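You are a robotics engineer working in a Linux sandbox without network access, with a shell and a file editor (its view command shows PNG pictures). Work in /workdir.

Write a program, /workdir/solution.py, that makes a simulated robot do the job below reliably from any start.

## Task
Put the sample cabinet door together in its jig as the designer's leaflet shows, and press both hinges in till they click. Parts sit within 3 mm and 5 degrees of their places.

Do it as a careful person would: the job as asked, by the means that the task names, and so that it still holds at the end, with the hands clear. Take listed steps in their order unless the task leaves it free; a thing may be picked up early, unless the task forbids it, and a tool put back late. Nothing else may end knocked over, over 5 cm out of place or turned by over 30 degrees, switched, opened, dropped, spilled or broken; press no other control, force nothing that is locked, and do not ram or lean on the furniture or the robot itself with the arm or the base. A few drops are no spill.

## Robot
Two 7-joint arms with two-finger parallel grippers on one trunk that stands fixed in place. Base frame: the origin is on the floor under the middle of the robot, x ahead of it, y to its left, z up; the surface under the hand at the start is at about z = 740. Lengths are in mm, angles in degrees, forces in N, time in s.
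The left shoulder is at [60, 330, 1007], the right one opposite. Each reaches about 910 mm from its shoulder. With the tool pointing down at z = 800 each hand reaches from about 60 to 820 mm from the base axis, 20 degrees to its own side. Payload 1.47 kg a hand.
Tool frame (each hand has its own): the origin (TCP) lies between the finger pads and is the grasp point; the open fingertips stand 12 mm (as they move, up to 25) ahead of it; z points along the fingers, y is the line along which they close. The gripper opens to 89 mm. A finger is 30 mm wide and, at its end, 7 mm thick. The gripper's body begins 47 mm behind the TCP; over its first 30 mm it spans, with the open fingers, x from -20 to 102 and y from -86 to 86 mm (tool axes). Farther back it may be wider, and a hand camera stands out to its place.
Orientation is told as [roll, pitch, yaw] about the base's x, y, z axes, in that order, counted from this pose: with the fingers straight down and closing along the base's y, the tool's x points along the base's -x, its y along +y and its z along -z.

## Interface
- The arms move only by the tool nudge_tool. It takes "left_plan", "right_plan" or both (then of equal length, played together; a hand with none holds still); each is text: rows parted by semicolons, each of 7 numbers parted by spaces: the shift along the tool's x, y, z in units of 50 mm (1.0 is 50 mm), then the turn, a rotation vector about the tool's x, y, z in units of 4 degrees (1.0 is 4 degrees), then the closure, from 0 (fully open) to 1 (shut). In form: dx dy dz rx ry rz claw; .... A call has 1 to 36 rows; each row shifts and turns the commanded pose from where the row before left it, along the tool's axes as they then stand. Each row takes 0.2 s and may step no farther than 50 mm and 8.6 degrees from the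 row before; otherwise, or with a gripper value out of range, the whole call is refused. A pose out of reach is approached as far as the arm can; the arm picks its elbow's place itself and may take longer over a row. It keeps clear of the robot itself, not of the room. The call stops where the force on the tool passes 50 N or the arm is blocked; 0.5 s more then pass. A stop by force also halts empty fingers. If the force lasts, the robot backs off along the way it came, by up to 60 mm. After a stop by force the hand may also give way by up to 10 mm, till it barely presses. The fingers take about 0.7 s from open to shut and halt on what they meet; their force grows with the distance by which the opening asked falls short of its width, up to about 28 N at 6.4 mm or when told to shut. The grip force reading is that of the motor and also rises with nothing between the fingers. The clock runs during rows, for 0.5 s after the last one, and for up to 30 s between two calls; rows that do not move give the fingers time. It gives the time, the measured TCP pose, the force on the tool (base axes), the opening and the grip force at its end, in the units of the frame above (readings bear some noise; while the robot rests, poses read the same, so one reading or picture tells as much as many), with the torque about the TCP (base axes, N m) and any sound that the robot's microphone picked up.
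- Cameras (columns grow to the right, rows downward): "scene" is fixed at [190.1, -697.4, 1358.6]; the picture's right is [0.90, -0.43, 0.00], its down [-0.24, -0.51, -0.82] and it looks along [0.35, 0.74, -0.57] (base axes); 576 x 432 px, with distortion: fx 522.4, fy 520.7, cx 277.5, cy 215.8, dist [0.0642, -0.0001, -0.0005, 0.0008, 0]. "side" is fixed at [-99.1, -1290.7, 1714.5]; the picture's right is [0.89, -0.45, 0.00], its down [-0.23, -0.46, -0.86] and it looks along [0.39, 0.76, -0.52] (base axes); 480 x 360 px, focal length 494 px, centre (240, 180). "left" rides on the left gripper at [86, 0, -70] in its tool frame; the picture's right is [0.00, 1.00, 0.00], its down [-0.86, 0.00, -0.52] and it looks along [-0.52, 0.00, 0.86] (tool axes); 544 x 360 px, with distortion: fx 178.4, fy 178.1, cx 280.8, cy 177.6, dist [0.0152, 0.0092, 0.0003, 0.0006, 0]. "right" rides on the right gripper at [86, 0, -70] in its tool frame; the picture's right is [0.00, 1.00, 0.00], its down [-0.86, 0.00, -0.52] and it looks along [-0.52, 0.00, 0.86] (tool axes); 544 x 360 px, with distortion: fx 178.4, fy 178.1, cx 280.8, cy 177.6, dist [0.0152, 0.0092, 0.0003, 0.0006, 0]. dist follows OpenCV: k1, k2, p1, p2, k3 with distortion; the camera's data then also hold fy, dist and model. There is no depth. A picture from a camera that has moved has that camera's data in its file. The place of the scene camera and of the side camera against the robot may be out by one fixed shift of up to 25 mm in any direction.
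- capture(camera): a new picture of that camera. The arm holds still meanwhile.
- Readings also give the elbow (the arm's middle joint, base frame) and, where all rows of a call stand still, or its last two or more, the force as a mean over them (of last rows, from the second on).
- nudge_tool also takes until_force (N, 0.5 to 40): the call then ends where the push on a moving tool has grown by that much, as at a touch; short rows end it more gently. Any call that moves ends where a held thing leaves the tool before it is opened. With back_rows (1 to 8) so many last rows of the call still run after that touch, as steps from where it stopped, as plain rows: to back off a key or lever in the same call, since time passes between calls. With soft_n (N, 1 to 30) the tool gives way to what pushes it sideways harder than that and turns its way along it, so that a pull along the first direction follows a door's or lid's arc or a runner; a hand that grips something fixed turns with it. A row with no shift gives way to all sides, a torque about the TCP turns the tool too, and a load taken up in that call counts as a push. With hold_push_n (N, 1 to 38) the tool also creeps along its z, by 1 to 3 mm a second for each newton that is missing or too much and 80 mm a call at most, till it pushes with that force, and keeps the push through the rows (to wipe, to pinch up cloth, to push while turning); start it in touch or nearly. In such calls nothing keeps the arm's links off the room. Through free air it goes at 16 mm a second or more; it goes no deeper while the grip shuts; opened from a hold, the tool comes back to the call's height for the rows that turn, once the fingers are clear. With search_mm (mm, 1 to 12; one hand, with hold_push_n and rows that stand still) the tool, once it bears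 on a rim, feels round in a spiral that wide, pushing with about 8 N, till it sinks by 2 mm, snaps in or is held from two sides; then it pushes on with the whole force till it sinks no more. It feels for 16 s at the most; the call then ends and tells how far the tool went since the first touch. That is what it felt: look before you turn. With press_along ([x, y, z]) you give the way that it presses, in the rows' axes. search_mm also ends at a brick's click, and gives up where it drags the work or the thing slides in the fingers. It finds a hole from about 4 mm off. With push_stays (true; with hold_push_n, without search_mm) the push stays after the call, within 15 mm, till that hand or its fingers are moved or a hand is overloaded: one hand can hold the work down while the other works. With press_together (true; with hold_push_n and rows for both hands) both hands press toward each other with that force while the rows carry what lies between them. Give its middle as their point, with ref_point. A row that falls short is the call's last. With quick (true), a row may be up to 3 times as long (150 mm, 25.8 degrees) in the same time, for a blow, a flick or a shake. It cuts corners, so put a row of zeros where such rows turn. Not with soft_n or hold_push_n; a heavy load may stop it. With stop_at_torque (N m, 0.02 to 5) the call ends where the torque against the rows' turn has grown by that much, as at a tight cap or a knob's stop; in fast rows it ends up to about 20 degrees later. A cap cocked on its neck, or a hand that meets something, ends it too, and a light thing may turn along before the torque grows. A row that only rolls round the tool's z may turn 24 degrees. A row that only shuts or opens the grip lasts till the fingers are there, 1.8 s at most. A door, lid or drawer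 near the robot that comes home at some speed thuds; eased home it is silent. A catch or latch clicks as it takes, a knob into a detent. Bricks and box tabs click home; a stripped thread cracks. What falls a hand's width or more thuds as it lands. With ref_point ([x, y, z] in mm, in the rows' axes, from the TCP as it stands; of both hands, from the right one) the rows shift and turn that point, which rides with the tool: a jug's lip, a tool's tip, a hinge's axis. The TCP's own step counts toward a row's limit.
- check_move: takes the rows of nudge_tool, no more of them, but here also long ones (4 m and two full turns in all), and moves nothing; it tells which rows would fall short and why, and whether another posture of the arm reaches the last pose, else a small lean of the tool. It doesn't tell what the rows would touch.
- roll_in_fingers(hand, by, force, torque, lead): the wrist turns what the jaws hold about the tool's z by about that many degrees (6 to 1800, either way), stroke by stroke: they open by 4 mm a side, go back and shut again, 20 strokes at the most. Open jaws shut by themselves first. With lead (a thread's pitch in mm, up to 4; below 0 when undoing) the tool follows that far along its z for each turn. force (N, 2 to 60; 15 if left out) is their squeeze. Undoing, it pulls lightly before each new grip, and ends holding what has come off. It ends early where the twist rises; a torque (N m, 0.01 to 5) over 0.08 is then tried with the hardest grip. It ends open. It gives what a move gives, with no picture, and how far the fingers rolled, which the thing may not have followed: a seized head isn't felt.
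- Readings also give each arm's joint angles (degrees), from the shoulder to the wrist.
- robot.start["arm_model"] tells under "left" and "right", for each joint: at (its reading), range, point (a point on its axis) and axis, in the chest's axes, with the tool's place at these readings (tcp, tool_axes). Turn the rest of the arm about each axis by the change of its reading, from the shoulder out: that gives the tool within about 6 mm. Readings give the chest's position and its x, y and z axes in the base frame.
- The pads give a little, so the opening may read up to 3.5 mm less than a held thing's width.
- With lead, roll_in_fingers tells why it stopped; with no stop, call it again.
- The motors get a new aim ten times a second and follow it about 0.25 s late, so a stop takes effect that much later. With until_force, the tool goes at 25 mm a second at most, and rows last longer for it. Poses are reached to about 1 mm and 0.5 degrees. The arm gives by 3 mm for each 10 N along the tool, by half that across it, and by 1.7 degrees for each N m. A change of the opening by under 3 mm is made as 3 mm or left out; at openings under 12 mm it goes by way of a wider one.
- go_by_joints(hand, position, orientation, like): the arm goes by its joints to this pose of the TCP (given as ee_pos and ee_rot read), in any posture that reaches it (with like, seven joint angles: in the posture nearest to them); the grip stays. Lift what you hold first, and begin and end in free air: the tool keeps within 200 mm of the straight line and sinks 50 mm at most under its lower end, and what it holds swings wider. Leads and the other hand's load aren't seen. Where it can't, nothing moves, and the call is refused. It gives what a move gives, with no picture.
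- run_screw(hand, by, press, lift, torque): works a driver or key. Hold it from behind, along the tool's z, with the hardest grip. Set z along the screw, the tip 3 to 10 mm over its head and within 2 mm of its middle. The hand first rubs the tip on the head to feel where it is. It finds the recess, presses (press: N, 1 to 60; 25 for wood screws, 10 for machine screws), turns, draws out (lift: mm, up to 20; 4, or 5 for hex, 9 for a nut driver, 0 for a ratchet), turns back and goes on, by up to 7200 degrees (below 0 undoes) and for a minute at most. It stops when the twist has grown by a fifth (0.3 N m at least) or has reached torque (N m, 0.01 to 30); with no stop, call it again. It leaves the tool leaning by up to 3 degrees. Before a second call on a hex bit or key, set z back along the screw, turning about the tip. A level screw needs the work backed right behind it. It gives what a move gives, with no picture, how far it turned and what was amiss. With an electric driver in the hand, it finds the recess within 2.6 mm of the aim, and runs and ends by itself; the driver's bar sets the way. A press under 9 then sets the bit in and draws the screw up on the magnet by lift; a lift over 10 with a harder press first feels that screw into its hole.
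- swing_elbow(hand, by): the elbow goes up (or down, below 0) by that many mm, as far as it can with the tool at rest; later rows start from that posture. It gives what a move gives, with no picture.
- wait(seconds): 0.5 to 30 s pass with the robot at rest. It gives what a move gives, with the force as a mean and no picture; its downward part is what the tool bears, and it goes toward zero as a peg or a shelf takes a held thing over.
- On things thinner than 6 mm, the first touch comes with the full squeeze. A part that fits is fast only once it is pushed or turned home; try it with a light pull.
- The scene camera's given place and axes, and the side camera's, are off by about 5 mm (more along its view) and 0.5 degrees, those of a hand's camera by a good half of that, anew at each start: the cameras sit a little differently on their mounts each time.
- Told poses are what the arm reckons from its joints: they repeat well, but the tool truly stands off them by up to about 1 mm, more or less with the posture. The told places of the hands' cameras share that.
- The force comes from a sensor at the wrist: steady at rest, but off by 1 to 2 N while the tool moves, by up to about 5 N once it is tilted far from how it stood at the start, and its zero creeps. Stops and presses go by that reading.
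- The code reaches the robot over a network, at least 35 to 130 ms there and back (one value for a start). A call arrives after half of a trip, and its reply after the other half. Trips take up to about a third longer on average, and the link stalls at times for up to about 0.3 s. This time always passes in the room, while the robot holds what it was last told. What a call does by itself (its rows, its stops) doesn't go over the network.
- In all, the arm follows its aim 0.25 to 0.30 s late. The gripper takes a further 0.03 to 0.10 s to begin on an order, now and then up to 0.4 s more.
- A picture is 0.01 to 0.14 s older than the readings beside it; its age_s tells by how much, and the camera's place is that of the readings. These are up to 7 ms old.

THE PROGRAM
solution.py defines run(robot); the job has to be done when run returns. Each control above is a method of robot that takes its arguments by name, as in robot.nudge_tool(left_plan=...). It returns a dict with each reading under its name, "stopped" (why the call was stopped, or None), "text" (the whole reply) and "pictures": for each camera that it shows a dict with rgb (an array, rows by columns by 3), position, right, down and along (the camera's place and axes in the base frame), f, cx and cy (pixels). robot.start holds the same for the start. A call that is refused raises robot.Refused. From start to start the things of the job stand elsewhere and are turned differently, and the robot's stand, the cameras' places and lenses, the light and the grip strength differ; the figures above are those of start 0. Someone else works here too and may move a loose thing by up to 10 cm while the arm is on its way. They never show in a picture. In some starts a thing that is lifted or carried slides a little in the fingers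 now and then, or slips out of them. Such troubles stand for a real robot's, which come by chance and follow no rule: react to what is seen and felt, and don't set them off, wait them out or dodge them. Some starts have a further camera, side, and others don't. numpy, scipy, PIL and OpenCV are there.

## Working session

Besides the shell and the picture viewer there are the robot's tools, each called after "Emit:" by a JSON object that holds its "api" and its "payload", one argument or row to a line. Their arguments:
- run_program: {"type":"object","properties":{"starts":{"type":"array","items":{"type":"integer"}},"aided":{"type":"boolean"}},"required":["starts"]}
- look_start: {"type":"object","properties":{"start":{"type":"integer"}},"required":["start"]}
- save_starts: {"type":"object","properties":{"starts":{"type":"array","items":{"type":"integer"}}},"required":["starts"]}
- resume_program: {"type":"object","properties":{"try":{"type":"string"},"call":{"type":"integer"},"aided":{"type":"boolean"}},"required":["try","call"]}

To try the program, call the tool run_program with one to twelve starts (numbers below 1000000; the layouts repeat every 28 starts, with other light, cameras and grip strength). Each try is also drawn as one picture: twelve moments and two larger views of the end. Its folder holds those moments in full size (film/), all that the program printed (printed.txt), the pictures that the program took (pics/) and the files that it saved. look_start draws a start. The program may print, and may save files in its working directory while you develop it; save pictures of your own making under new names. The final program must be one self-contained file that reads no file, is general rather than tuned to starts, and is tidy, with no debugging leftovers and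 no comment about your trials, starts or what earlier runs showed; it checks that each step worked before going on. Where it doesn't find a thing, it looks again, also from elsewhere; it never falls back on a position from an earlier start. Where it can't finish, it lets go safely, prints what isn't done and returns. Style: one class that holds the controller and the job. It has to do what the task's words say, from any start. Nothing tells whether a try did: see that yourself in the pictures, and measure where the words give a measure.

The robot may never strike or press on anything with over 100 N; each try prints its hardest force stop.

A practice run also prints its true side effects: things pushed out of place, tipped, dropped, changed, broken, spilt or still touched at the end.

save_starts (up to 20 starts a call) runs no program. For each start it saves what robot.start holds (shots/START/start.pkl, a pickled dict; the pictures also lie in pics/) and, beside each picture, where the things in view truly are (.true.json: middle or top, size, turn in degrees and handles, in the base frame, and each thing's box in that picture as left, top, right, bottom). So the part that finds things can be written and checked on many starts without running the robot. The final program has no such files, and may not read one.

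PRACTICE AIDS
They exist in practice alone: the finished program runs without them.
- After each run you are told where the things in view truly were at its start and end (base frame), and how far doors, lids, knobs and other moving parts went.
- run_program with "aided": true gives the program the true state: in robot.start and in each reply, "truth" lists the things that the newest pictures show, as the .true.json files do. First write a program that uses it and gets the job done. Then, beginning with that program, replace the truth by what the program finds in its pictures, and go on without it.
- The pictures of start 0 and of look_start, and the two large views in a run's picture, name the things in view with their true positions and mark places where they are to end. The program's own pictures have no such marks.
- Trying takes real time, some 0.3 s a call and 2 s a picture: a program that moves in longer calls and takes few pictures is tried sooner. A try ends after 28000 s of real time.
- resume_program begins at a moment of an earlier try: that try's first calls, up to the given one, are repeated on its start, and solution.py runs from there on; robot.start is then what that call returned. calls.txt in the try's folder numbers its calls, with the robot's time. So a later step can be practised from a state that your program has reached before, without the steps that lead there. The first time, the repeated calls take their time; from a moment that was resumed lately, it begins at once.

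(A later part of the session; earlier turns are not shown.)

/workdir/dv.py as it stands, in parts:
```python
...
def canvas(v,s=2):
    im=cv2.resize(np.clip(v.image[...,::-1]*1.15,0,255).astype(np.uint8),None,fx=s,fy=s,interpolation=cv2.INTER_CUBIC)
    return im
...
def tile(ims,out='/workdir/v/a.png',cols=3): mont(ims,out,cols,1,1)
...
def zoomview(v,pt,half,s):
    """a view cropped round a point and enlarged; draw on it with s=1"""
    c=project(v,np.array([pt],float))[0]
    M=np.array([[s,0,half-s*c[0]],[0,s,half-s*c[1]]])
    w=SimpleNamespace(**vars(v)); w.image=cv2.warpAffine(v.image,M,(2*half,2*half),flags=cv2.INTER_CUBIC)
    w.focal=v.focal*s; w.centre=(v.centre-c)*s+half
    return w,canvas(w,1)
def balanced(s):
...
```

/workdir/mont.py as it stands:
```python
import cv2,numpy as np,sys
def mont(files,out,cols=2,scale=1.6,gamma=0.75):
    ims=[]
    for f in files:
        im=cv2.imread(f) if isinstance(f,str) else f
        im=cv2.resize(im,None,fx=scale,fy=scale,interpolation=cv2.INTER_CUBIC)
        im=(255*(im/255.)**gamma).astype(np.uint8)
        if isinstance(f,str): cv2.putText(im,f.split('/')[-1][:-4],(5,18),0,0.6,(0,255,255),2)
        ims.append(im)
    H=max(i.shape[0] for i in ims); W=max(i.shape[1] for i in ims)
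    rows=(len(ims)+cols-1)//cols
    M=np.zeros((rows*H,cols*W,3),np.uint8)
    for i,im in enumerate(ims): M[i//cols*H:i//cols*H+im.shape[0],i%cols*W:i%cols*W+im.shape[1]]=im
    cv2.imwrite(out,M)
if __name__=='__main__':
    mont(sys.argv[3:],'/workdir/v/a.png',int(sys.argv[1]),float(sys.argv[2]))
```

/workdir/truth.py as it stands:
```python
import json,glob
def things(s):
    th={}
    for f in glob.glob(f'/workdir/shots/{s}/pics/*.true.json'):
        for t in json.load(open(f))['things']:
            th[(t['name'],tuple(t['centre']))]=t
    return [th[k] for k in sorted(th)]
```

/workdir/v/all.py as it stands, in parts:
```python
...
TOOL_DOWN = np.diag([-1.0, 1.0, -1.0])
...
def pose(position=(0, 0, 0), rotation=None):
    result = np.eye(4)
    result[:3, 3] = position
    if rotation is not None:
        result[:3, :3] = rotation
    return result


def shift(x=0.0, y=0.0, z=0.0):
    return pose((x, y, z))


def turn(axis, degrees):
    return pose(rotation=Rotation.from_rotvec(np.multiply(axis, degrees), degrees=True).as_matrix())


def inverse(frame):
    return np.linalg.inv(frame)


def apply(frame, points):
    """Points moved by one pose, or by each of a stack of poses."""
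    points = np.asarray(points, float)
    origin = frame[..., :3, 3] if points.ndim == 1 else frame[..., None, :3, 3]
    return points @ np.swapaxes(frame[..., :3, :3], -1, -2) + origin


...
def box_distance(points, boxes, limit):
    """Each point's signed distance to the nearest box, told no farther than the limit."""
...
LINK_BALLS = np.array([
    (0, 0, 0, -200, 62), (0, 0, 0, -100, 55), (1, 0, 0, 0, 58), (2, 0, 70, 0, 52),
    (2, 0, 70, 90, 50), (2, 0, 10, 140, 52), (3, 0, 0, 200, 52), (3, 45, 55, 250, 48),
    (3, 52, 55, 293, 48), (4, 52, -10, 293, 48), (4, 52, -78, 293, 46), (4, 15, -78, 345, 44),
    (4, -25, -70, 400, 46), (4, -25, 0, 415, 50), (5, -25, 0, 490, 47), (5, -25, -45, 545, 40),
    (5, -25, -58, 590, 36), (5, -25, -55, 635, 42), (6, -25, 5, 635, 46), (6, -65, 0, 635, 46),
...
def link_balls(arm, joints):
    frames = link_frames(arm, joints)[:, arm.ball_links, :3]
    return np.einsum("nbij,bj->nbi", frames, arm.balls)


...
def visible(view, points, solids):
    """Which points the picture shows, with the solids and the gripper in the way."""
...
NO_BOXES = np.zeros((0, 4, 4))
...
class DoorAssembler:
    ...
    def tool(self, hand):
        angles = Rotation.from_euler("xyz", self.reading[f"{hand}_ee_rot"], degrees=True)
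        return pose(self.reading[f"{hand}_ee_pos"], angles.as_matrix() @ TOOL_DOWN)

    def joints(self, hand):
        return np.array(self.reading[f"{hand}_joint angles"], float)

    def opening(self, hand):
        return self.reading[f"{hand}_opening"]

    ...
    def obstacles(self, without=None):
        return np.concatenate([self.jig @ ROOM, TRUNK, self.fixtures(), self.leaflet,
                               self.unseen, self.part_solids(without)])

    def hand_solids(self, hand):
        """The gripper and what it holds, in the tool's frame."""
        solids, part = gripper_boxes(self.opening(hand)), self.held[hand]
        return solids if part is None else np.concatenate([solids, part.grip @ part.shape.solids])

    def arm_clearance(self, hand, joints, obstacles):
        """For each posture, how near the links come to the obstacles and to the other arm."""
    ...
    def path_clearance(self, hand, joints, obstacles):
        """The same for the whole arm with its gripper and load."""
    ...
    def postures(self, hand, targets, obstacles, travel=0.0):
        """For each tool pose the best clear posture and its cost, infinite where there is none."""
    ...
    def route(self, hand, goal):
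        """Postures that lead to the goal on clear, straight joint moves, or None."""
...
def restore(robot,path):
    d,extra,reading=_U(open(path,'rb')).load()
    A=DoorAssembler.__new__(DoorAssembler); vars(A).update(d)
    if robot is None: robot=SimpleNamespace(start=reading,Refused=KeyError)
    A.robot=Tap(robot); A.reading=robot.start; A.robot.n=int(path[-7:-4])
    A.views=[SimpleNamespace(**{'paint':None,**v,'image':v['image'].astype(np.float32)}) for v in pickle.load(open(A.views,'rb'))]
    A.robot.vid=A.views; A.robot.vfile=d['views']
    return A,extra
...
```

View /workdir/v/a.png

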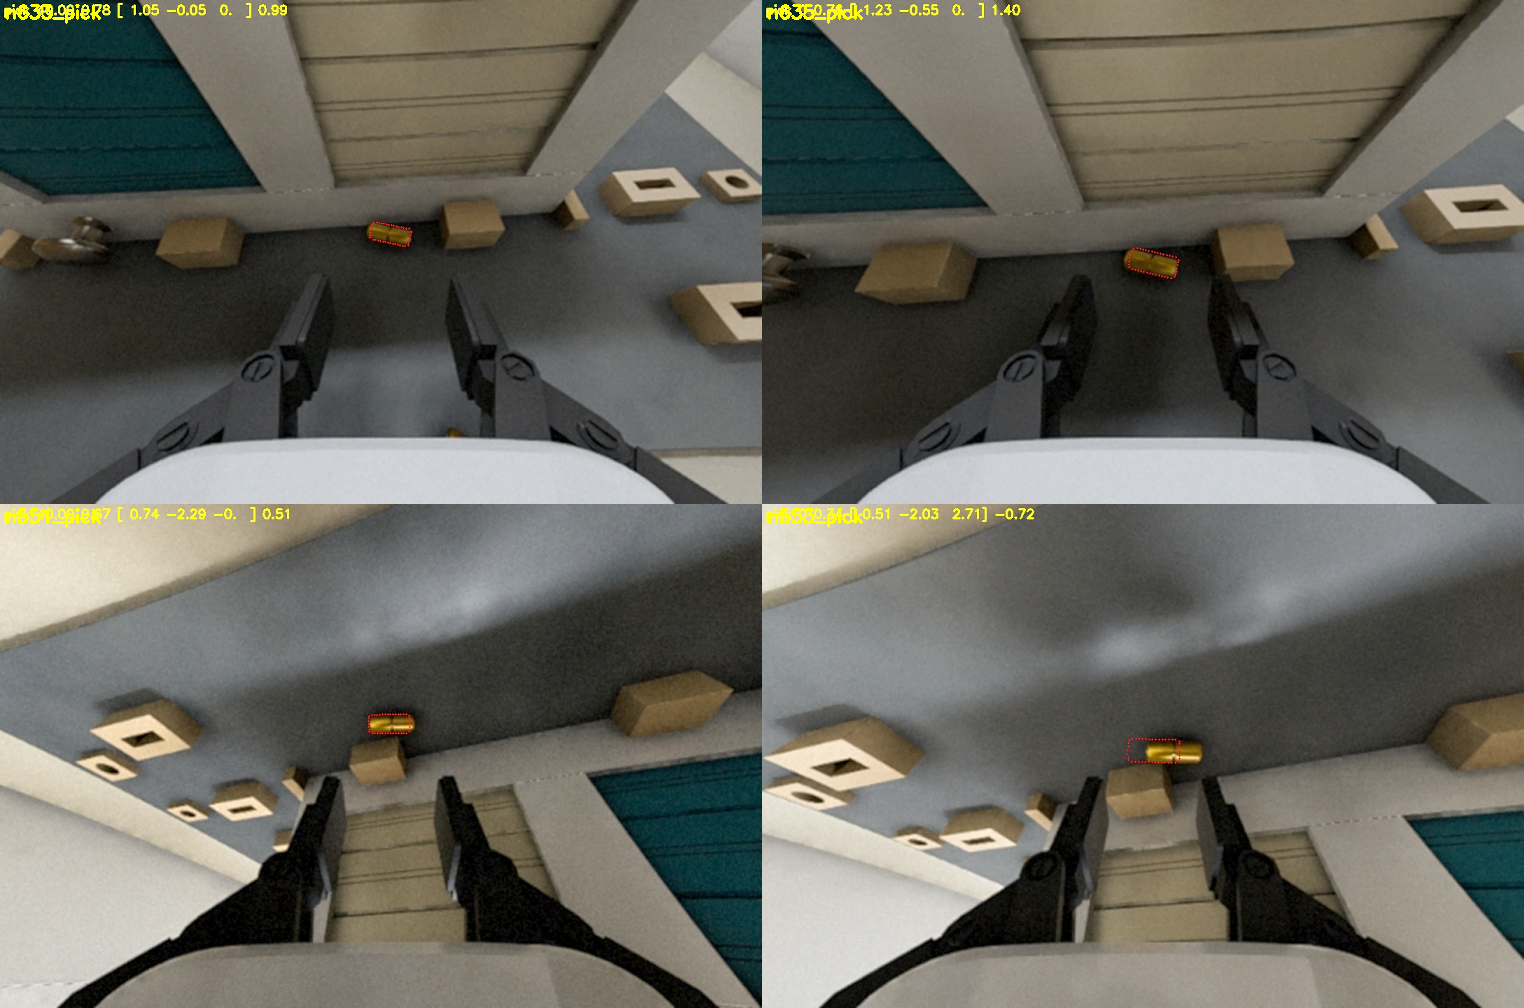

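```bash
cd /workdir && awk '/^#/{n=substr($1,2)+0} (n>=96 && n<=113) || (n>=513 && n<=535)' runs/022_start21/trace.txt | cut -c1-170; echo; awk '/^#/{n=substr($1,2)+0} (n>=355 && n<=387)' runs/022_start21/trace.txt | cut -c1-170;  awk '/^#/{n=substr($1,2)+0} (n>=423 && n<=458)' runs/022_start21/trace.txt | cut -c1-150 | grep right | head -20
```

```text
#96 capture right
   > pick 40.00 0.92 [0.23 0.72 1.59] -0.19
#97 t160/203 nudge right {'until_force': 6} p[655.7, -325.4, 819.1] F[0.2, 0.1, 0.4] M[-0.02, 0.04, 0.01] o69.2
#98 capture right
   > pick 0 0.92 [-0.09  1.1   2.08] -0.17
#99 t162/205 nudge right {'until_force': 6} p[659.4, -327.9, 779.4] F[0.0, 0.2, -0.1] M[-0.04, -0.01, 0.0] o69.2
#100 t164/207 nudge right  p[659.5, -327.6, 779.8] F[0.2, 0.3, -0.2] M[-0.03, 0.0, 0.01] o44.8
#101 t167/210 nudge right {'until_force': 12} p[659.1, -327.9, 840.2] F[0.2, 0.2, -0.7] M[-0.03, 0.05, 0.0] o44.8
#102 t170/213 go_by right  p[787.9, -119.7, 972.8] F[0.1, 0.4, -0.5] M[-0.02, 0.05, -0.04] o44.8 [ 22  33  -3  94  34   1 -86] dq 3
-- refused go_by_joints it found no way there; nothing moved
#103 t171/215 go_by right  p[783.0, -81.3, 1035.2] F[0.3, 0.0, -1.0] M[0.0, -0.04, 0.0] o44.8 [ 37  36 -11  91  54 -19 -56] dq 5
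#104 t172/217 go_by right  p[729.1, -69.9, 1064.3] F[0.4, 0.1, -0.3] M[-0.01, 0.08, -0.03] o44.8 [ 46  38 -10  86  78 -41 -36] dq 1
#105 t174/219 go_by right  p[596.8, 67.6, 927.3] F[0.0, 0.2, -0.5] M[-0.02, 0.04, -0.04] o44.8 [ 66  52 -11  94  72 -58 -29] dq 1
#106 capture right
   > grip1 0.80 [-0.05 -0.12  3.48 -0.03  1.1   0.03] T[-0.1  0.1  0.1] tilt 1/1
#107 t176/222 go_by left  p[474.5, 190.4, 1060.8] F[-0.1, -0.6, -0.1] M[0.07, -0.05, 0.03] o88.9 [ 11 -23   4 130  11  54 126] dq 2
#108 t178/224 go_by left  p[593.3, 170.8, 1043.4] F[-0.4, -0.4, 0.2] M[0.07, -0.06, 0.05] o88.9 [  8  -8   9 130  21  20 149] dq 5
#109 t179/225 go_by left  p[634.5, 151.7, 989.5] F[-0.2, -0.4, 0.3] M[0.08, -0.04, 0.04] o88.9 [  8   5  10 125  20  11 149] dq 4
#110 capture left
#111 t181/228 go_by left  p[594.1, 170.4, 1042.0] F[-0.3, -0.5, 0.2] M[0.07, -0.05, 0.05] o88.9 [  8  -8   9 130  20  19 150] dq 0
#112 t183/230 go_by left  p[473.6, 189.5, 1060.0] F[-0.3, -0.8, 0.0] M[0.12, -0.07, 0.04] o88.9 [  9 -24   6 131  11  53 127] dq 2
#113 t184/231 go_by left  p[330.0, 259.5, 1079.9] F[0.0, -0.3, 0.2] M[0.05, 0.01, 0.0] o88.9 [ 13 -39   1 132   1  87 104] dq 1
   > grip2 0.90 [-1.29  0.28  1.59  0.16  1.17  0.1 ] T[ 1.2  0.1 -1. ] tilt 1/1
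   > sight 0.95 173 [-0.63 -0.78 -0.39] -0.08
#513 capture left
   > seated 0.99
== checkpoint 513 ['the hinge stile']
   > plan left hinge stile the hinge stile 1.35 [1.16 0.   0.19] 0 22.00 [-0.   -0.   -1.   -0.    0.   16.86] [0. 0.]
#514 t882/1085 nudge left  p[615.3, -18.9, 963.4] F[-0.1, -0.3, 0.1] M[0.05, -0.02, -0.01] o33.8
#515 t883/1086 go_by left  p[563.8, 18.3, 955.1] F[0.1, -0.3, 0.2] M[0.05, 0.02, 0.0] o33.8 [ 30  24   3  87  -1  69 -58] dq 2
#516 t885/1087 go_by left  p[496.0, 68.7, 929.0] F[0.0, -0.4, 0.1] M[0.05, 0.0, 0.0] o33.8 [ 28   9   3 112   0  59 -58] dq 3
#517 t887/1089 go_by left  p[494.7, 69.0, 868.8] F[0.1, -0.4, 0.2] M[0.06, 0.03, 0.01] o33.8 [ 32  14  -1 117   1  50 -58] dq 1
#518 capture left
   > pick 40.00 1.00 [-0.14 -0.35  1.01] -0.13
#519 t890/1091 nudge left {'until_force': 6} p[494.5, 69.1, 830.4] F[0.1, -0.2, 0.4] M[0.01, 0.02, 0.0] o33.8
#520 capture left
   > pick 0 0.99 [-0.21 -0.68  1.28] -0.15
#521 t892/1093 nudge left {'until_force': 6} p[494.1, 69.0, 790.4] F[0.0, -0.4, 0.3] M[0.04, 0.01, 0.0] o33.8
#522 t893/1095 nudge left  p[494.0, 69.0, 790.5] F[-0.1, 0.0, 1.0] M[-0.07, 0.05, -0.13] o22.0
#523 t896/1100 nudge left {'until_force': 12} p[494.8, 69.5, 850.3] F[-0.2, -0.3, -2.2] M[0.05, 0.0, 0.0] o22.0
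#524 t897/1101 go_by left  p[562.2, 41.1, 1032.9] F[-0.1, -0.6, -2.0] M[0.08, -0.01, 0.03] o22.0 [ 24   9   7  99  -4  59 -56] dq 1
#525 t899/1103 go_by left  p[615.6, 68.3, 989.6] F[-0.4, -0.5, -2.0] M[0.06, -0.06, 0.01] o22.0 [ 25  29   0  74   0  77 -65] dq 1
#526 capture left
   > grip1 1.03 [-0.06  0.03 -5.65  0.3  -0.01  0.16] T[ 0.5  1.7 -3.1] tilt 0/0
#527 t902/1107 go_by right  p[456.6, -143.2, 1062.2] F[0.3, -0.1, 0.8] M[-0.03, 0.06, 0.01] o88.9 [ 25 -23   0 131   0  53 -19] dq 0
#528 t906/1111 go_by right  p[511.7, -0.0, 1050.3] F[-0.1, 0.1, 0.7] M[-0.08, 0.06, -0.01] o88.9 [  40   -8   -4  130   -2   18 -142] dq 4
#529 capture right
#530 t908/1114 go_by right  p[455.7, -144.0, 1062.1] F[-0.2, -0.2, 0.3] M[0.0, 0.01, 0.02] o88.9 [  28  -24   -2  131   -2   52 -131] dq 1
#531 t910/1115 go_by right  p[329.6, -259.5, 1080.5] F[-0.1, -0.2, 0.9] M[0.0, 0.02, 0.01] o88.9 [  16  -39   -1  132    0   87 -120] dq 2
   > grip2 0.99 [ 0.4   1.23 -6.62  0.01 -0.21  0.17] T[ 0.5  0.2 -1.4] tilt 0/0
   > sight 0.00 0 [0. 0. 0.] 0.00
#532 t911/1117 nudge left {'until_force': 6} p[615.2, 67.4, 976.0] F[-0.1, -0.3, -1.8] M[0.05, -0.01, 0.0] o22.0
#533 capture left
   > grip1 1.05 [ 0.07 -0.    1.46  0.18  0.02  0.01] T[-0.1  0.1 -2.3] tilt 0/0
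   > sight 0.00 0 [0. 0. 0.] 0.00
#534 t912/1119 nudge left {'until_force': 6} p[614.9, 67.7, 969.1] F[0.1, -0.2, -1.8] M[0.02, 0.02, 0.0] o22.0
#535 t914/1121 nudge left {'until_force': 14.0} p[615.3, 67.9, 963.5] F[0.1, 0.1, -1.1] M[0.21, 0.02, -0.01] o22.0
   > feel 16.00 16.82 [0.  0.3 0.7] [0. 0.] False

#355 t552/690 nudge left  p[614.8, 130.4, 1009.5] F[-0.2, -0.1, 0.2] M[0.0, -0.04, -0.02] o88.9
#356 t554/691 go_by left  p[488.4, 294.9, 1128.2] F[0.0, -0.3, 0.3] M[0.04, 0.0, -0.04] o88.9 [ 19   5 -14  82  -1 107 114] dq 3
#357 t556/692 go_by left  p[329.6, 259.8, 1080.0] F[0.1, -0.4, 0.3] M[0.06, 0.01, 0.0] o88.9 [  6 -39   6 132   4  87 145] dq 0
#358 t557/693 nudge right  p[550.1, 246.0, 878.2] F[-0.3, 0.3, 0.2] M[-0.04, 0.04, -0.03] o57.4
#359 t558/694 nudge right  p[550.0, 246.2, 878.3] F[-0.3, 0.2, 0.3] M[-0.03, 0.04, -0.02] o88.9
#360 t559/694 nudge right  p[550.0, 246.2, 878.3] F[-0.6, 0.0, 0.3] M[-0.01, 0.02, 0.01] o88.9
#361 t562/698 nudge right  p[550.0, 246.2, 878.3] F[-0.2, 0.1, 0.2] M[-0.02, 0.03, 0.0] o88.9
#362 t565/703 nudge right  p[550.0, 246.2, 878.3] F[-0.2, 0.2, 0.3] M[-0.03, 0.05, -0.01] o88.9
#363 t568/706 nudge right  p[550.0, 246.2, 878.3] F[-0.4, 0.0, 0.2] M[-0.01, 0.02, 0.0] o88.9
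#364 t571/711 nudge right  p[550.0, 246.2, 878.3] F[-0.2, 0.1, 0.2] M[-0.02, 0.03, -0.01] o88.9
#365 t574/715 nudge right  p[550.0, 246.2, 878.3] F[-0.3, 0.1, 0.2] M[-0.02, 0.03, 0.01] o88.9
#366 t577/719 nudge right  p[550.0, 246.2, 878.3] F[-0.3, 0.3, 0.1] M[-0.04, 0.01, -0.03] o88.9
#367 t580/722 nudge right  p[550.0, 246.2, 878.3] F[-0.2, 0.2, 0.2] M[-0.03, 0.04, -0.02] o88.9
#368 t583/726 nudge right  p[550.0, 246.2, 878.3] F[-0.3, 0.1, 0.0] M[-0.01, -0.01, 0.01] o88.9
#369 t586/730 nudge right  p[550.0, 246.2, 878.3] F[-0.3, 0.2, 0.3] M[-0.04, 0.04, -0.02] o88.9
#370 t589/734 nudge right  p[550.0, 246.2, 878.3] F[-0.4, 0.0, 0.2] M[-0.01, 0.02, 0.01] o88.9
#371 t592/738 nudge right  p[550.0, 246.2, 878.3] F[-0.4, 0.2, 0.2] M[-0.03, 0.02, -0.01] o88.9
#372 t595/742 nudge right  p[550.0, 246.2, 878.3] F[-0.4, 0.2, 0.4] M[-0.03, 0.04, -0.01] o88.9
#373 t598/746 nudge right  p[550.0, 246.2, 878.3] F[-0.4, 0.3, 0.2] M[-0.04, 0.02, -0.03] o88.9
#374 t601/750 nudge right  p[550.0, 246.2, 878.3] F[-0.2, 0.4, 0.3] M[-0.05, 0.05, -0.05] o88.9
#375 t604/754 nudge right  p[550.0, 246.2, 878.3] F[-0.2, 0.1, 0.1] M[-0.02, 0.03, 0.0] o88.9
#376 t607/758 nudge right  p[550.0, 246.2, 878.3] F[-0.3, 0.2, 0.3] M[-0.02, 0.04, -0.02] o88.9
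#377 t609/761 nudge right  p[550.0, 246.2, 878.3] F[-0.3, 0.0, 0.2] M[-0.02, 0.03, 0.0] o88.9
#378 t611/764 nudge right  p[550.0, 246.2, 878.3] F[-0.2, 0.0, 0.3] M[-0.02, 0.05, 0.01] o88.9
#379 t614/767 nudge right  p[550.0, 246.2, 878.3] F[-0.2, 0.2, 0.3] M[-0.04, 0.05, -0.03] o88.9
#380 t616/769 nudge right  p[550.0, 246.2, 878.3] F[-0.4, 0.0, 0.5] M[-0.02, 0.06, 0.0] o88.9
#381 t618/772 nudge right  p[550.0, 246.2, 878.3] F[-0.3, 0.2, 0.3] M[-0.03, 0.03, -0.01] o88.9
#382 t621/775 nudge right  p[550.0, 246.2, 878.3] F[-0.3, 0.0, 0.1] M[-0.01, 0.02, 0.02] o88.9
#383 t623/778 nudge right  p[550.0, 246.2, 878.3] F[-0.5, 0.3, 0.3] M[-0.04, 0.03, -0.02] o88.9
#384 t625/781 nudge right  p[550.0, 246.2, 878.3] F[-0.2, 0.3, 0.2] M[-0.04, 0.04, -0.02] o88.9
#385 t628/784 nudge right  p[550.0, 246.2, 878.3] F[-0.2, 0.2, 0.3] M[-0.03, 0.05, -0.01] o88.9
#386 t630/787 nudge right  p[550.0, 246.2, 878.3] F[-0.4, 0.2, 0.3] M[-0.03, 0.03, -0.01] o88.9
#387 t632/790 nudge right  p[550.0, 246.2, 878.3] F[-0.2, 0.1, 0.2] M[-0.02, 0.04, 0.0] o88.9
#433 t740/918 nudge right  p[546.0, 245.9, 884.4] F[0.2, 0.0, 0.5] M[-0.02, 0.13, 0.02] o88.9
#434 t746/926 go_by right  p[473.2, 96.2, 936.9] F[-0.3, -0.2, 0.5] M[0.03, 0.02, 0.04] o88.9 [ 47  22   9  98 -36  60  61] dq 0
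#435 t748/927 go_by right  p[321.8, 8.3, 972.8] F[0.4, 0.1, 0.8] M[-0.03, 0.08, 0.02] o88.9 [ 36  -6  13 122   7  67  14] dq 3
#436 t751/929 go_by right  p[564.7, -104.5, 1010.4] F[-0.3, -0.2, 0.7] M[-0.01, 0.03, 0.02] o88.9 [  28   -4   -4  126   -1   28 -125] dq 4
#437 capture right
#438 t753/931 go_by right  p[564.9, -104.8, 1071.6] F[0.0, -0.2, 0.4] M[0.0, 0.06, 0.02] o88.9 [  28   -7   -4  119   -1   38 -125] dq 0
#439 t754/932 go_by right  p[654.3, -174.6, 1023.6] F[0.1, -0.4, 0.6] M[0.02, 0.07, 0.03] o88.9 [  17   15   -2   93    0   57 -135] dq 0
#440 t755/933 go_by right  p[703.4, -270.8, 951.5] F[0.2, 0.3, 0.2] M[-0.06, 0.06, 0.01] o88.9 [   4   38    1   67   -1   76 -144] dq 1
#441 capture right
#442 t757/934 go_by right  p[614.4, -249.0, 967.1] F[0.5, -0.3, 1.1] M[0.02, 0.09, 0.02] o88.9 [   6   17    3   95   -1   68 -141] dq 2
#443 t758/935 go_by right  p[503.6, -241.0, 951.9] F[0.4, 0.2, 1.0] M[-0.05, 0.09, 0.02] o88.9 [   7   -2    4  122    0   60 -139] dq 4
#444 capture right
#445 t760/937 go_by right  p[622.7, -270.9, 952.2] F[0.1, 0.0, 1.1] M[-0.03, 0.02, 0.02] o88.9 [   6   19    0   95    0   66 -104] dq 0
#446 capture right
#447 t762/939 go_by right  p[704.6, -238.0, 951.6] F[0.1, -0.1, 0.5] M[-0.01, 0.04, 0.03] o88.9 [ 12  39  -6  65   4  77 -14] dq 1
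#448 capture right
#449 t764/941 go_by right  p[647.0, -30.0, 1109.0] F[0.2, -0.3, 0.6] M[0.03, 0.09, 0.04] o88.9 [28 27 -2 62  1 76  7] dq 1
#450 t765/941 go_by right  p[663.4, -22.9, 1040.5] F[-0.1, -0.8, 0.9] M[0.09, 0.03, 0.05] o88.9 [28 30 -2 69  1 66  6] dq 1
#451 capture right
#452 t766/943 go_by right  p[473.3, -30.3, 1011.6] F[0.6, -0.3, 0.7] M[0.03, 0.11, 0.03] o88.9 [ 37   6  -1 102   0  72  36] dq 1
```

```bash
cd /workdir && cat > t7.py <<'E'
exec(open('dv.py').read())
A,_=restore(None,'runs/022_start21/ck166.pkl')
h='right'
print(A.joints(h), A.tool(h), A.opening(h))
obs=A.obstacles()
print('clear',A.path_clearance(h,A.joints(h)[None],obs),A.arm_clearance(h,A.joints(h)[None],obs))
arm=A.arms[h]
balls=link_balls(arm,A.joints(h)[None])[0]
print(box_distance(balls,obs,100)-LINK_BALLS[:,4])
sign=arm.sign
T=[shift(x, -y * sign, 1080) @ turn(Z, -yaw * sign) @ pose(rotation=TOOL_DOWN) for x, y in ((300, 300), (330, 260)) for yaw in range(45, 320, 45)]
j,c=A.postures(h,T,obs,1.0); print(c)
for i in np.argsort(c)[:4]:
    t0=time.time(); r=A.route(h,j[i]); print(j[i],r,time.time()-t0)
E
python3 t7.py; awk '/^#/{n=substr($1,2)+0} (n>=138 && n<=171)' runs/022_start21/trace.txt | grep -v feel | cut -c1-170
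```

```text
[ 54.9  51.8   7.7  73.7 -80.5  52.2 111.6] [[  0.54  -0.     0.84 550.2 ]
 [ -0.    -1.    -0.   246.2 ]
 [  0.84  -0.    -0.54 857.9 ]
 [  0.     0.     0.     1.  ]] 57.4
clear [29.22] [30.62]
[ 3.1 45.  42.  48.  50.  48.  48.  52.  52.  52.  54.  56.  54.  50.  53.  60.  64.  58.  54.  54.  53.  56.  52. ]
[2.33 1.89 1.44 1.   0.98 0.98 0.98 2.29 1.83 1.38 0.94 0.91 0.91 0.92]
[ 14.56 -38.93   0.01 132.04  -0.    86.88 104.55] None 1.6886768341064453
[ 14.56 -38.93   0.01 132.04  -0.    86.88  59.54] None 1.567068099975586
[  5.91 -39.19   5.81 132.     3.66  87.04 145.22] None 1.6268160343170166
[ 23.19 -39.19  -5.79 132.    -3.67  87.04  18.87] None 1.624438762664795
#138 t215/263 nudge right {'until_force': 6} p[803.6, -217.1, 778.6] F[0.1, 0.2, 0.2] M[-0.03, 0.02, -0.01] o87.0
#139 t216/265 nudge right  p[803.5, -217.3, 778.8] F[0.4, 0.1, 0.1] M[-0.01, 0.04, -0.01] o45.2
#140 t219/269 nudge right {'until_force': 12} p[804.4, -216.7, 838.6] F[0.1, -0.1, -0.9] M[-0.02, 0.01, 0.0] o45.2
#141 t226/281 go_by right  p[748.2, -180.3, 966.8] F[0.6, 0.1, -0.9] M[-0.05, 0.03, -0.08] o45.2 [ 29  64   9  44 -80  98 -25] dq 1
#142 t228/284 go_by right  p[615.7, -58.7, 1178.6] F[0.3, 0.1, -0.5] M[-0.01, 0.0, -0.07] o45.2 [  42   65   15   41 -125  131   43] dq 5
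#143 t230/285 go_by right  p[687.2, 88.5, 1031.1] F[0.3, -0.1, -0.3] M[0.01, 0.05, -0.03] o45.2 [  48   60   10   53 -102   91   75] dq 2
#144 t231/287 go_by right  p[596.6, 246.1, 881.3] F[0.1, 0.3, -0.7] M[-0.05, 0.01, -0.05] o45.2 [ 52  55   7  66 -82  51 107] dq 1
#145 capture right
   > grip1 0.58 [-3.11  0.26  3.67 -0.1  -2.75  0.02] T[ 0.1  0.7 -2.1] tilt 177/3
#146 t232/289 nudge left  p[330.2, 259.8, 1103.8] F[-0.2, -0.4, -0.1] M[0.05, -0.04, 0.0] o88.9
#147 t234/292 go_by left  p[515.7, 363.2, 1116.8] F[-0.2, -0.6, 0.2] M[0.1, -0.04, 0.04] o88.9 [ -1 -21  -3 121  -1  59 122] dq 1
#148 t236/295 go_by left  p[607.4, 375.8, 996.0] F[-0.3, -0.6, 0.2] M[0.09, -0.04, 0.06] o88.9 [ -5  -5   0 134  34  14 116] dq 2
#149 capture left
#150 t238/298 go_by left  p[507.7, 375.3, 1216.7] F[-0.3, -0.4, 0.2] M[0.06, -0.04, 0.04] o88.9 [ -8 -31  -2 121  14  52 135] dq 1
#151 t239/299 go_by left  p[329.7, 259.8, 1079.8] F[-0.1, -0.2, 0.1] M[0.01, -0.03, 0.0] o88.9 [  6 -39   6 132   4  87 146] dq 0
   > grip2 0.75 [-3.2  -0.54  2.92 -0.15 -2.87  0.21] T[ 0.5  1.4 -1.4] tilt 177/3
   > sight 0.95 152 [-0.42 -0.12 -0.77] 0.01
#152 t241/302 nudge right {'until_force': 6} p[599.4, 246.8, 858.6] F[0.0, -0.2, -0.7] M[0.0, 0.01, 0.02] o45.2
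#153 capture right
   > grip1 0.79 [ 0.54  0.49 -1.16 -0.11  0.09  0.09] T[-0.8  0.3  0.3] tilt 180/0
   > sight 0.95 314 [-0.21 -0.06 -0.97] -0.02
#154 t242/304 nudge right {'until_force': 6} p[598.8, 246.9, 853.9] F[0.2, 0.1, -0.1] M[-0.03, 0.11, -0.01] o45.2
#155 t244/305 nudge right {'until_force': 14.0} p[598.5, 247.1, 847.7] F[0.4, 0.3, 0.0] M[-0.04, 0.03, -0.06] o45.2
#156 t245/307 nudge right {'until_force': 14.0} p[598.2, 247.1, 844.5] F[0.1, -0.3, -0.1] M[-0.05, 0.12, -0.02] o45.2
#157 t246/308 nudge right {'until_force': 14.0} p[598.5, 247.1, 842.7] F[0.3, 0.1, -0.3] M[-0.04, 0.08, -0.03] o45.2
#158 t247/309 nudge right {'until_force': 14.0} p[598.4, 246.9, 839.2] F[0.3, -0.2, -0.3] M[0.0, 0.08, 0.02] o45.2
#159 t248/310 nudge right {'until_force': 14.0} p[598.6, 246.8, 837.2] F[0.2, 0.2, -0.5] M[-0.03, 0.06, -0.04] o45.2
#160 t248/312 nudge right {'until_force': 14.0} p[598.0, 247.1, 834.9] F[0.6, -0.5, -0.3] M[-0.02, 0.02, -0.01] o45.2
#161 t250/313 nudge right {'until_force': 14.0} p[598.3, 247.1, 832.0] F[0.5, -0.3, -0.2] M[0.02, 0.08, 0.03] o45.2
#162 t250/314 nudge right {'until_force': 14.0} p[598.4, 247.1, 831.5] F[-0.2, -1.3, 2.0] M[0.03, 0.08, 0.04] o45.2
#163 t252/316 nudge right {'until_force': 14.0} p[598.3, 247.0, 831.5] F[0.8, 0.3, 4.0] M[-0.05, 0.07, 0.04] o45.2
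   > left 0.16
#164 t253/318 nudge right  p[598.3, 246.8, 831.1] F[0.4, -0.2, 0.5] M[0.0, 0.11, 0.02] o57.4
#165 t255/319 nudge right  p[550.2, 246.2, 857.9] F[0.2, 0.1, 0.2] M[-0.02, 0.05, -0.02] o57.4
#166 capture right
   > seated 0.80
== checkpoint 166 ['the teal slat of row 1', 'the cream slat of row 1']
   > plan left slat the teal slat of row 1 5.30 [3.88 0.16 1.26] 0 8.00 [ 0.    0.34 -0.94  0.   27.99 26.97] [1. 1.]
#167 t274/352 nudge left  p[330.1, 259.7, 1079.6] F[0.0, -0.3, 0.1] M[0.04, -0.01, 0.0] o19.8
#168 t276/353 nudge left  p[330.0, 260.0, 1103.4] F[-0.2, -0.3, 0.1] M[0.04, -0.03, -0.01] o19.8
#169 t277/354 go_by left  p[553.4, 379.6, 999.8] F[-0.3, 0.0, 0.2] M[-0.02, -0.05, -0.05] o19.8 [-10   4  13 108 -22  71 102] dq 7
#170 t279/355 go_by left  p[593.6, 380.6, 871.4] F[0.0, -0.3, 0.3] M[0.04, 0.01, -0.01] o19.8 [-13  20  16 109 -31  57 111] dq 1
#171 capture left
   > pick 40.00 0.97 [ 0.59 -1.03 -0.63] 0.22
```

```bash
cd /workdir && cat > t7.py <<'E'
exec(open('dv.py').read())
A,_=restore(None,'runs/022_start21/ck166.pkl')
h='right'
obs=A.obstacles()
arm=A.arms[h]
g=np.array([ 14.56,-38.93,0.01,132.04,-0.,86.88,104.55])
P=np.linspace(A.joints(h),g,20)
print(A.path_clearance(h,P,obs)); print(A.arm_clearance(h,P,obs))
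for k in (0,3,6,9,19):
    balls=link_balls(arm,P[k][None])[0]
    print(k,(box_distance(balls,obs,100)-LINK_BALLS[:,4]).round())
    o=link_balls(A.arms['left'],A.joints('left')[None])[0]
    print('  ',((np.linalg.norm(balls[:,None]-o,axis=-1)-LINK_BALLS[:,4]-10).min(1)-LINK_BALLS[:,4]).round())
    print('  ',(box_distance(balls,A.tool('left')@A.hand_solids('left'),100)-LINK_BALLS[:,4]).round())
print(A.tool('left'))
E
python3 t7.py
```

```text
[29.22  7.   14.71 21.39 23.01 40.   40.   40.   40.   40.   40.   40.   40.   40.   40.   40.   40.   40.   40.   40.  ]
[30.62 13.33 18.26 33.28 29.8  45.07 48.   48.   48.   48.   48.   48.   48.   48.   48.   48.   48.   48.   48.   48.  ]
0 [ 3. 45. 42. 48. 50. 48. 48. 52. 52. 52. 54. 56. 54. 50. 53. 60. 64. 58. 54. 54. 53. 56. 52.]
   [499. 482. 470. 438. 384. 392. 374. 295. 279. 299. 322. 268. 205. 163. 136.  97.  94. 103. 144. 141. 141. 178. 203.]
   [38. 45. 42. 48. 50. 48. 48. 52. 52. 52. 54. 56. 54. 50. 53. 53. 45. 37. 39. 31. 34. 56. 52.]
3 [ 3. 45. 42. 48. 50. 48. 48. 52. 52. 52. 54. 56. 54. 50. 53. 60. 64. 58. 54. 54. 53. 56. 52.]
   [499. 482. 470. 432. 396. 421. 417. 347. 321. 339. 369. 316. 254. 201. 155. 122. 108.  97. 110.  90.  71. 123. 156.]
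   [38. 45. 42. 48. 50. 48. 48. 52. 52. 52. 54. 56. 54. 50. 53. 60. 64. 58. 54. 52. 33. 56. 52.]
6 [ 3. 45. 42. 48. 50. 48. 48. 52. 52. 52. 54. 56. 54. 50. 53. 60. 64. 58. 54. 54. 53. 56. 52.]
   [499. 482. 470. 426. 410. 449. 457. 391. 364. 398. 434. 385. 328. 269. 217. 199. 185. 161. 140. 115.  86. 137. 169.]
   [38. 45. 42. 48. 50. 48. 48. 52. 52. 52. 54. 56. 54. 50. 53. 60. 64. 58. 54. 54. 53. 56. 52.]
9 [ 3. 45. 42. 48. 50. 48. 48. 52. 52. 52. 54. 56. 54. 50. 53. 60. 64. 58. 54. 54. 53. 56. 52.]
   [499. 482. 470. 421. 421. 473. 487. 432. 418. 455. 502. 459. 403. 342. 294. 287. 277. 250. 208. 187. 161. 198. 223.]
   [38. 45. 42. 48. 50. 48. 48. 52. 52. 52. 54. 56. 54. 50. 53. 60. 64. 58. 54. 54. 53. 56. 52.]
19 [ 3. 45. 42. 48. 50. 48. 48. 52. 52. 52. 54. 56. 54. 50. 53. 60. 64. 58. 54. 54. 53. 56. 52.]
   [499. 482. 470. 409. 433. 499. 525. 486. 494. 556. 624. 618. 604. 531. 497. 522. 522. 496. 436. 427. 416. 419. 414.]
   [38. 45. 42. 48. 50. 48. 48. 52. 52. 52. 54. 56. 54. 50. 53. 60. 64. 58. 54. 54. 53. 56. 52.]
[[  -0.71    0.71    0.    330.1 ]
 [   0.71    0.71   -0.    259.7 ]
 [  -0.     -0.     -1.   1079.6 ]
 [   0.      0.      0.      1.  ]]
```

```bash
cd /workdir && cat > t7.py <<'E'
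exec(open('dv.py').read())
A,_=restore(None,'runs/022_start4/ck220.pkl')
print(len(A.views))
tile([canvas(v,1) for v in A.views[:9]],cols=3)
E
python3 t7.py
```

```text
12
```

View /workdir/v/a.png

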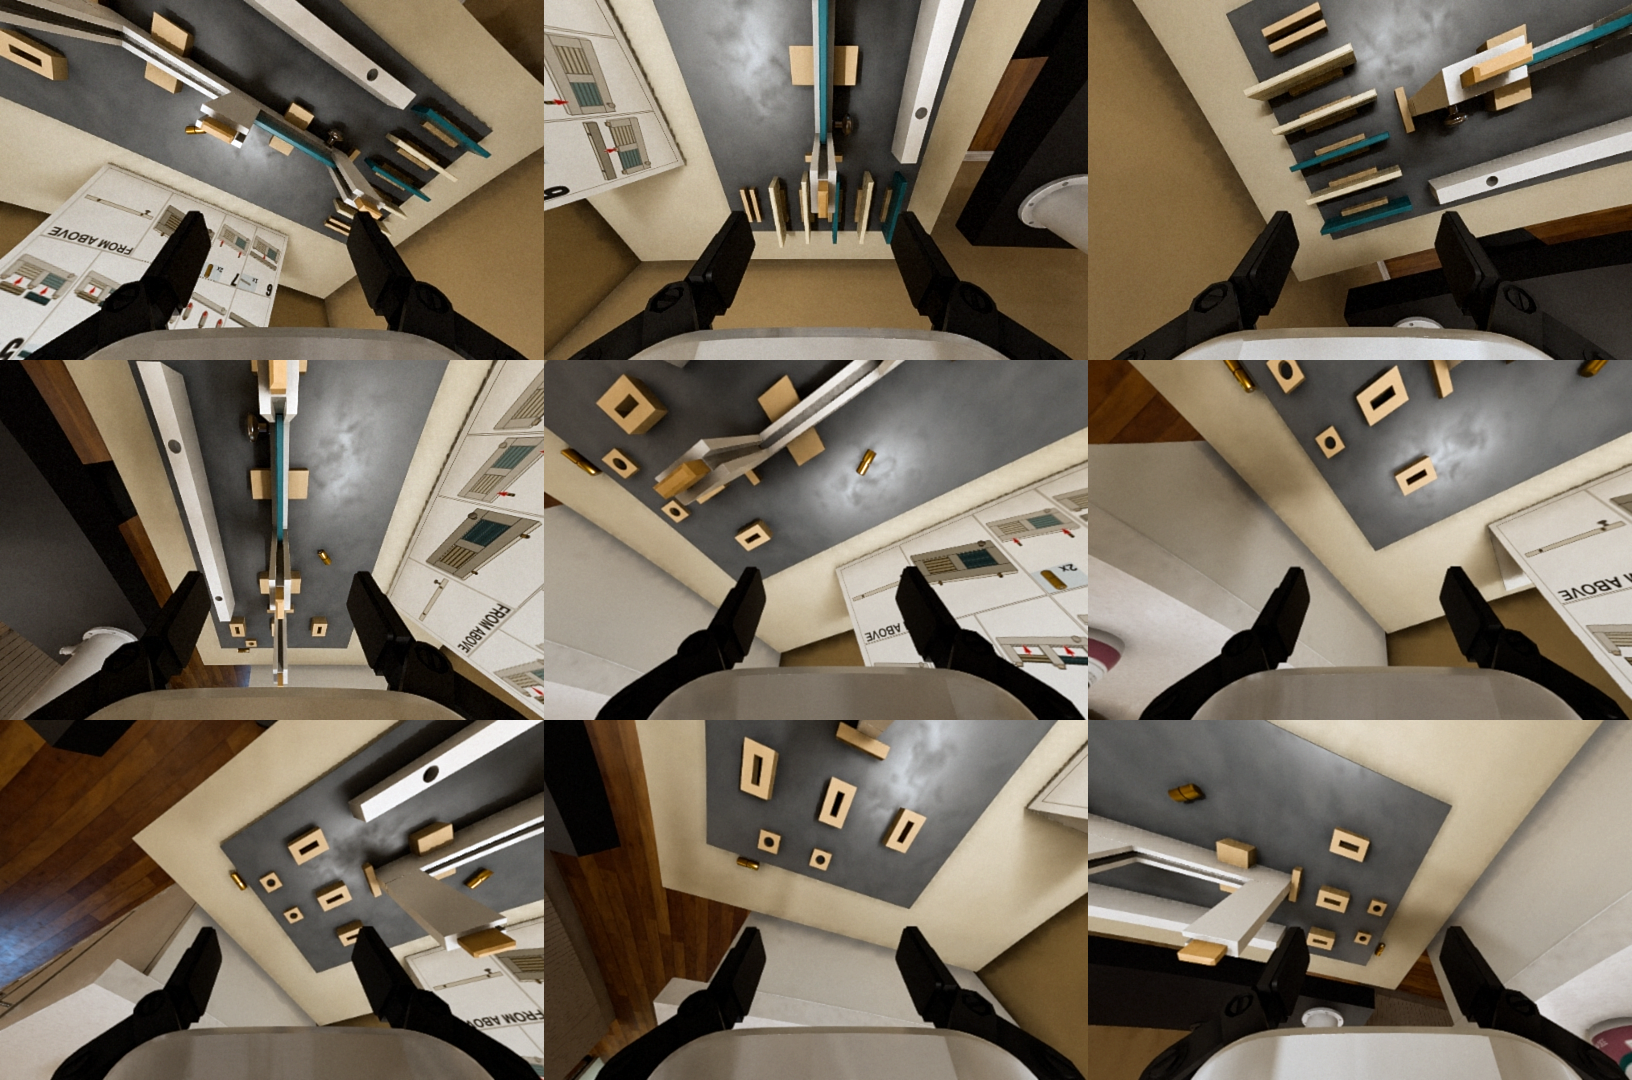

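```bash
cd /workdir && python3 -c "
from truth import things
for s in (12,3,4,19,22):
  print(s,[(t['centre'][0],t.get('yaw'),t.get('tilt')) for t in things(s) if 'slat' in t['name']])
"; ls runs/022_start12/film runs/022_start12/*.jpg | tail -42 | tr '\n' ' '; python3 -c "import cv2; print(cv2.__version__); print(cv2.createLineSegmentDetector())"
```

```text
12 [(535.0, -90.0, 0), (589.0, -90.0, 0), (643.0, -90.0, 0), (697.0, -90.0, 0), (751.0, -90.0, 0), (805.0, -90.0, 0)]
3 [(485.0, -90.0, 0), (539.0, -90.0, 0), (593.0, -90.0, 0), (647.0, -90.0, 0), (701.0, -90.0, 0), (755.0, -90.0, 0)]
4 [(385.0, -90.0, 0), (439.0, -90.0, 0), (493.0, -90.0, 0), (547.0, -90.0, 0), (601.0, -90.0, 0), (655.0, -90.0, 0)]
19 [(535.0, -90.0, 0), (589.0, -90.0, 0), (643.0, -90.0, 0), (697.0, -90.0, 0), (751.0, -90.0, 0), (805.0, -90.0, 0)]
22 [(385.0, -90.0, 0), (439.0, -90.0, 0), (493.0, -90.0, 0), (547.0, -90.0, 0), (601.0, -90.0, 0), (655.0, -90.0, 0)]
runs/022_start12/n334_sight.jpg runs/022_start12/n336_grip1.jpg runs/022_start12/n336_sight.jpg runs/022_start12/n349_seated.jpg runs/022_start12/n353_pick.jpg runs/022_start12/n355_pick.jpg runs/022_start12/n361_grip1.jpg runs/022_start12/n368_grip2.jpg runs/022_start12/n368_sight.jpg runs/022_start12/n370_grip1.jpg runs/022_start12/n370_sight.jpg runs/022_start12/n381_seated.jpg runs/022_start12/n386_examine.jpg runs/022_start12/n391_examine.jpg runs/022_start12/n397_pick.jpg runs/022_start12/n399_pick.jpg runs/022_start12/n407_grip1.jpg runs/022_start12/n407_sight.jpg runs/022_start12/n409_grip1.jpg runs/022_start12/n409_sight.jpg runs/022_start12/n439_examine.jpg runs/022_start12/n443_examine.jpg runs/022_start12/n448_pick.jpg runs/022_start12/n450_pick.jpg runs/022_start12/n458_grip1.jpg runs/022_start12/n458_sight.jpg runs/022_start12/n460_grip1.jpg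 runs/022_start12/n460_sight.jpg  runs/022_start12/film: 00_0s.png 01_25s.png 02_83s.png 03_107s.png 04_142s.png 05_184s.png 06_242s.png 07_328s.png 08_407s.png 09_504s.png 10_656s.png 11_779s.png 4.12.0
< cv2.LineSegmentDetector 0x7f3bdd758c10>
```

```bash
cd /workdir && python3 mont.py 2 0.7 runs/022_start12/n386_examine.jpg runs/022_start12/n391_examine.jpg runs/022_start12/n439_examine.jpg runs/022_start12/n443_examine.jpg runs/022_start12/n397_pick.jpg runs/022_start12/n448_pick.jpg; ls start0/pics
```

```text
000_left.json
000_left.png
000_right.json
000_right.png
000_scene.json
000_scene.png
000_side.json
000_side.png
```

View /workdir/v/a.png

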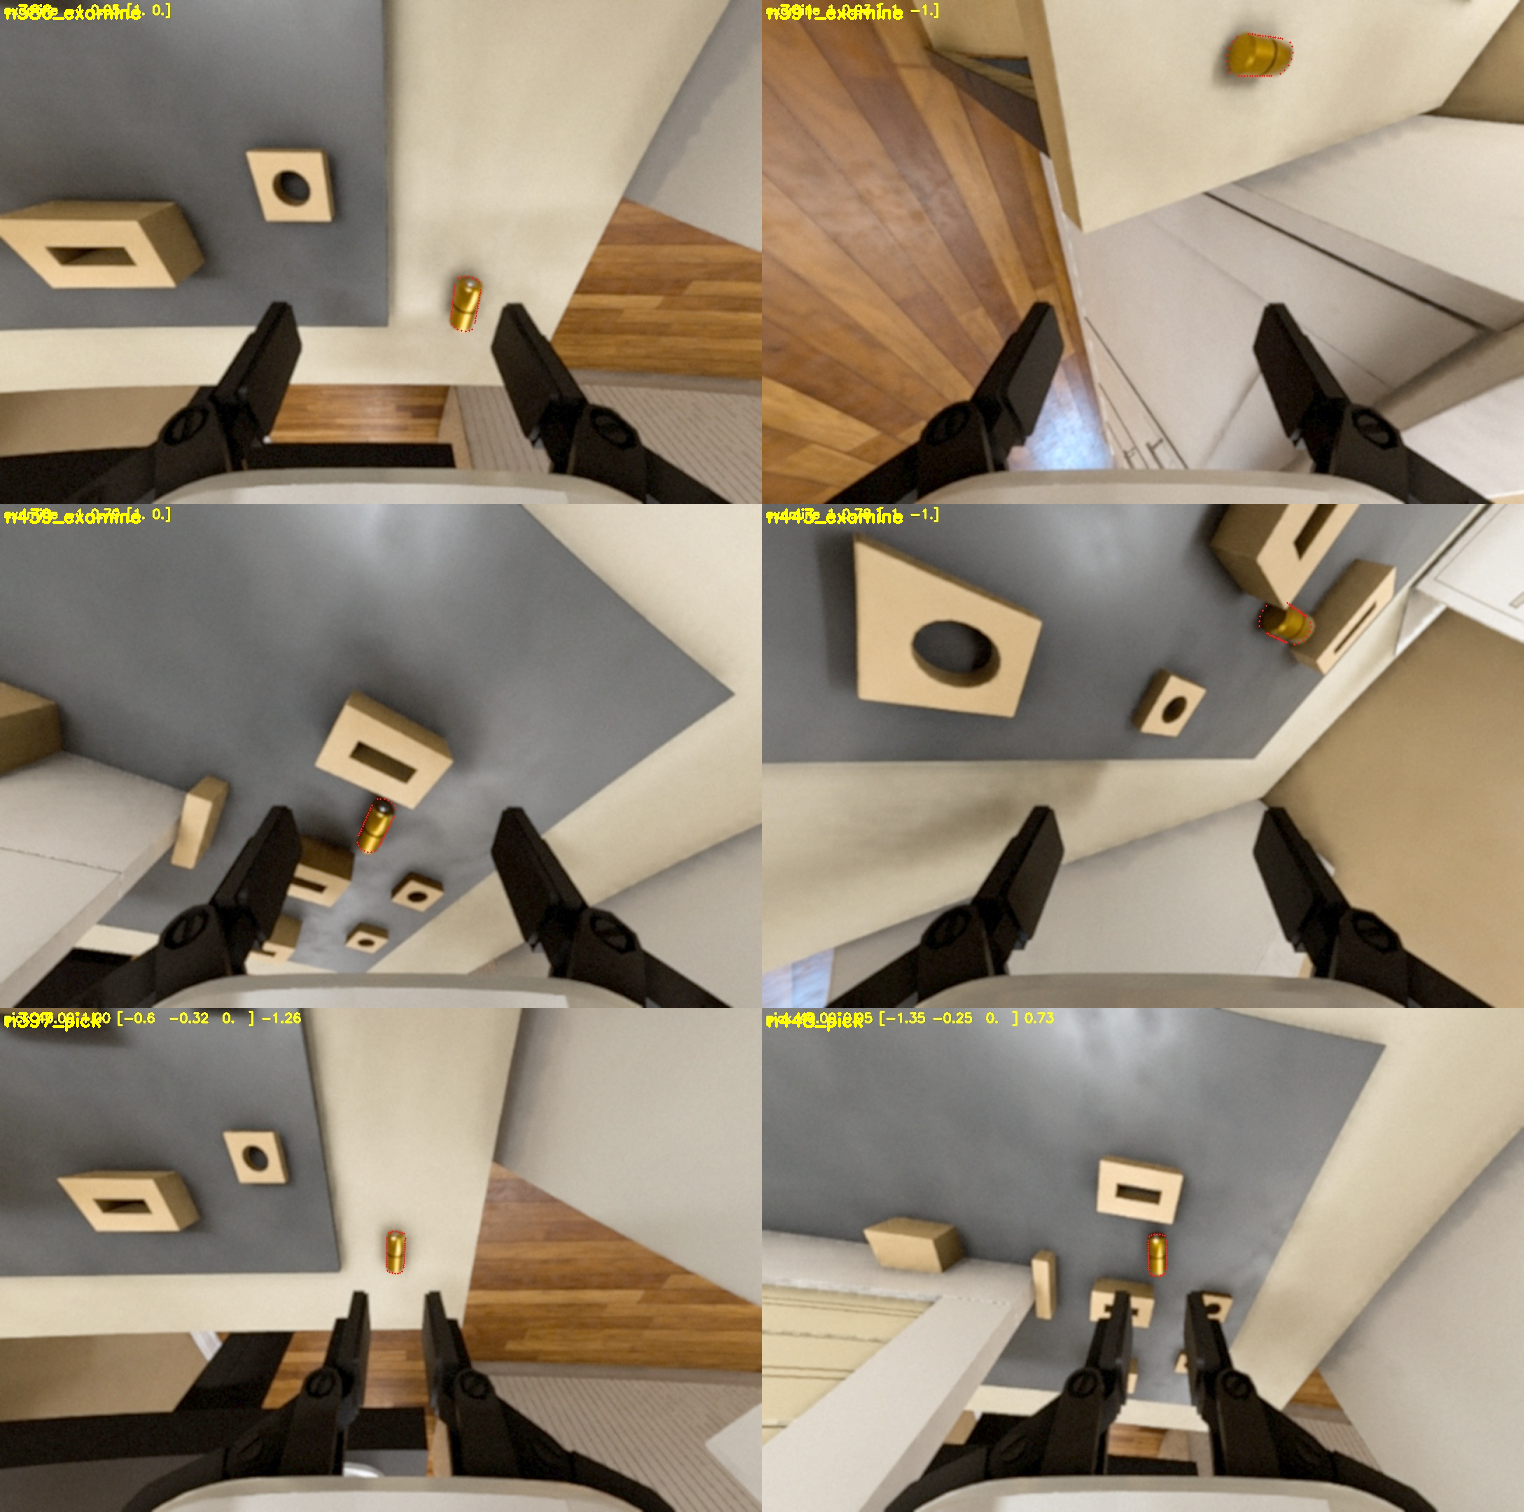

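```bash
cd /workdir && cat > t7.py <<'E'
exec(open('dv.py').read())
ims=[]
for f in ['runs/022_start12/n448_pick.pkl']:
    pass
for s in (12,5):
    V,J,C=balanced(s)
    for v in V:
        if v.hand=='left' and visible(v,apply(J,(0,310,20))[None],NO_BOXES)[0] and np.linalg.norm(v.camera[:3,3]-apply(J,(0,310,20)))<300:
            w,im=zoomview(v,apply(J,(0,310,20)),400,3.2); ims.append(im); print(apply(inverse(J),v.camera[:3,3]))
tile(ims[:4],cols=2)
E
python3 t7.py
```

```text
[ 59.49 237.   277.98]
[ 60.16 235.87 272.02]
```

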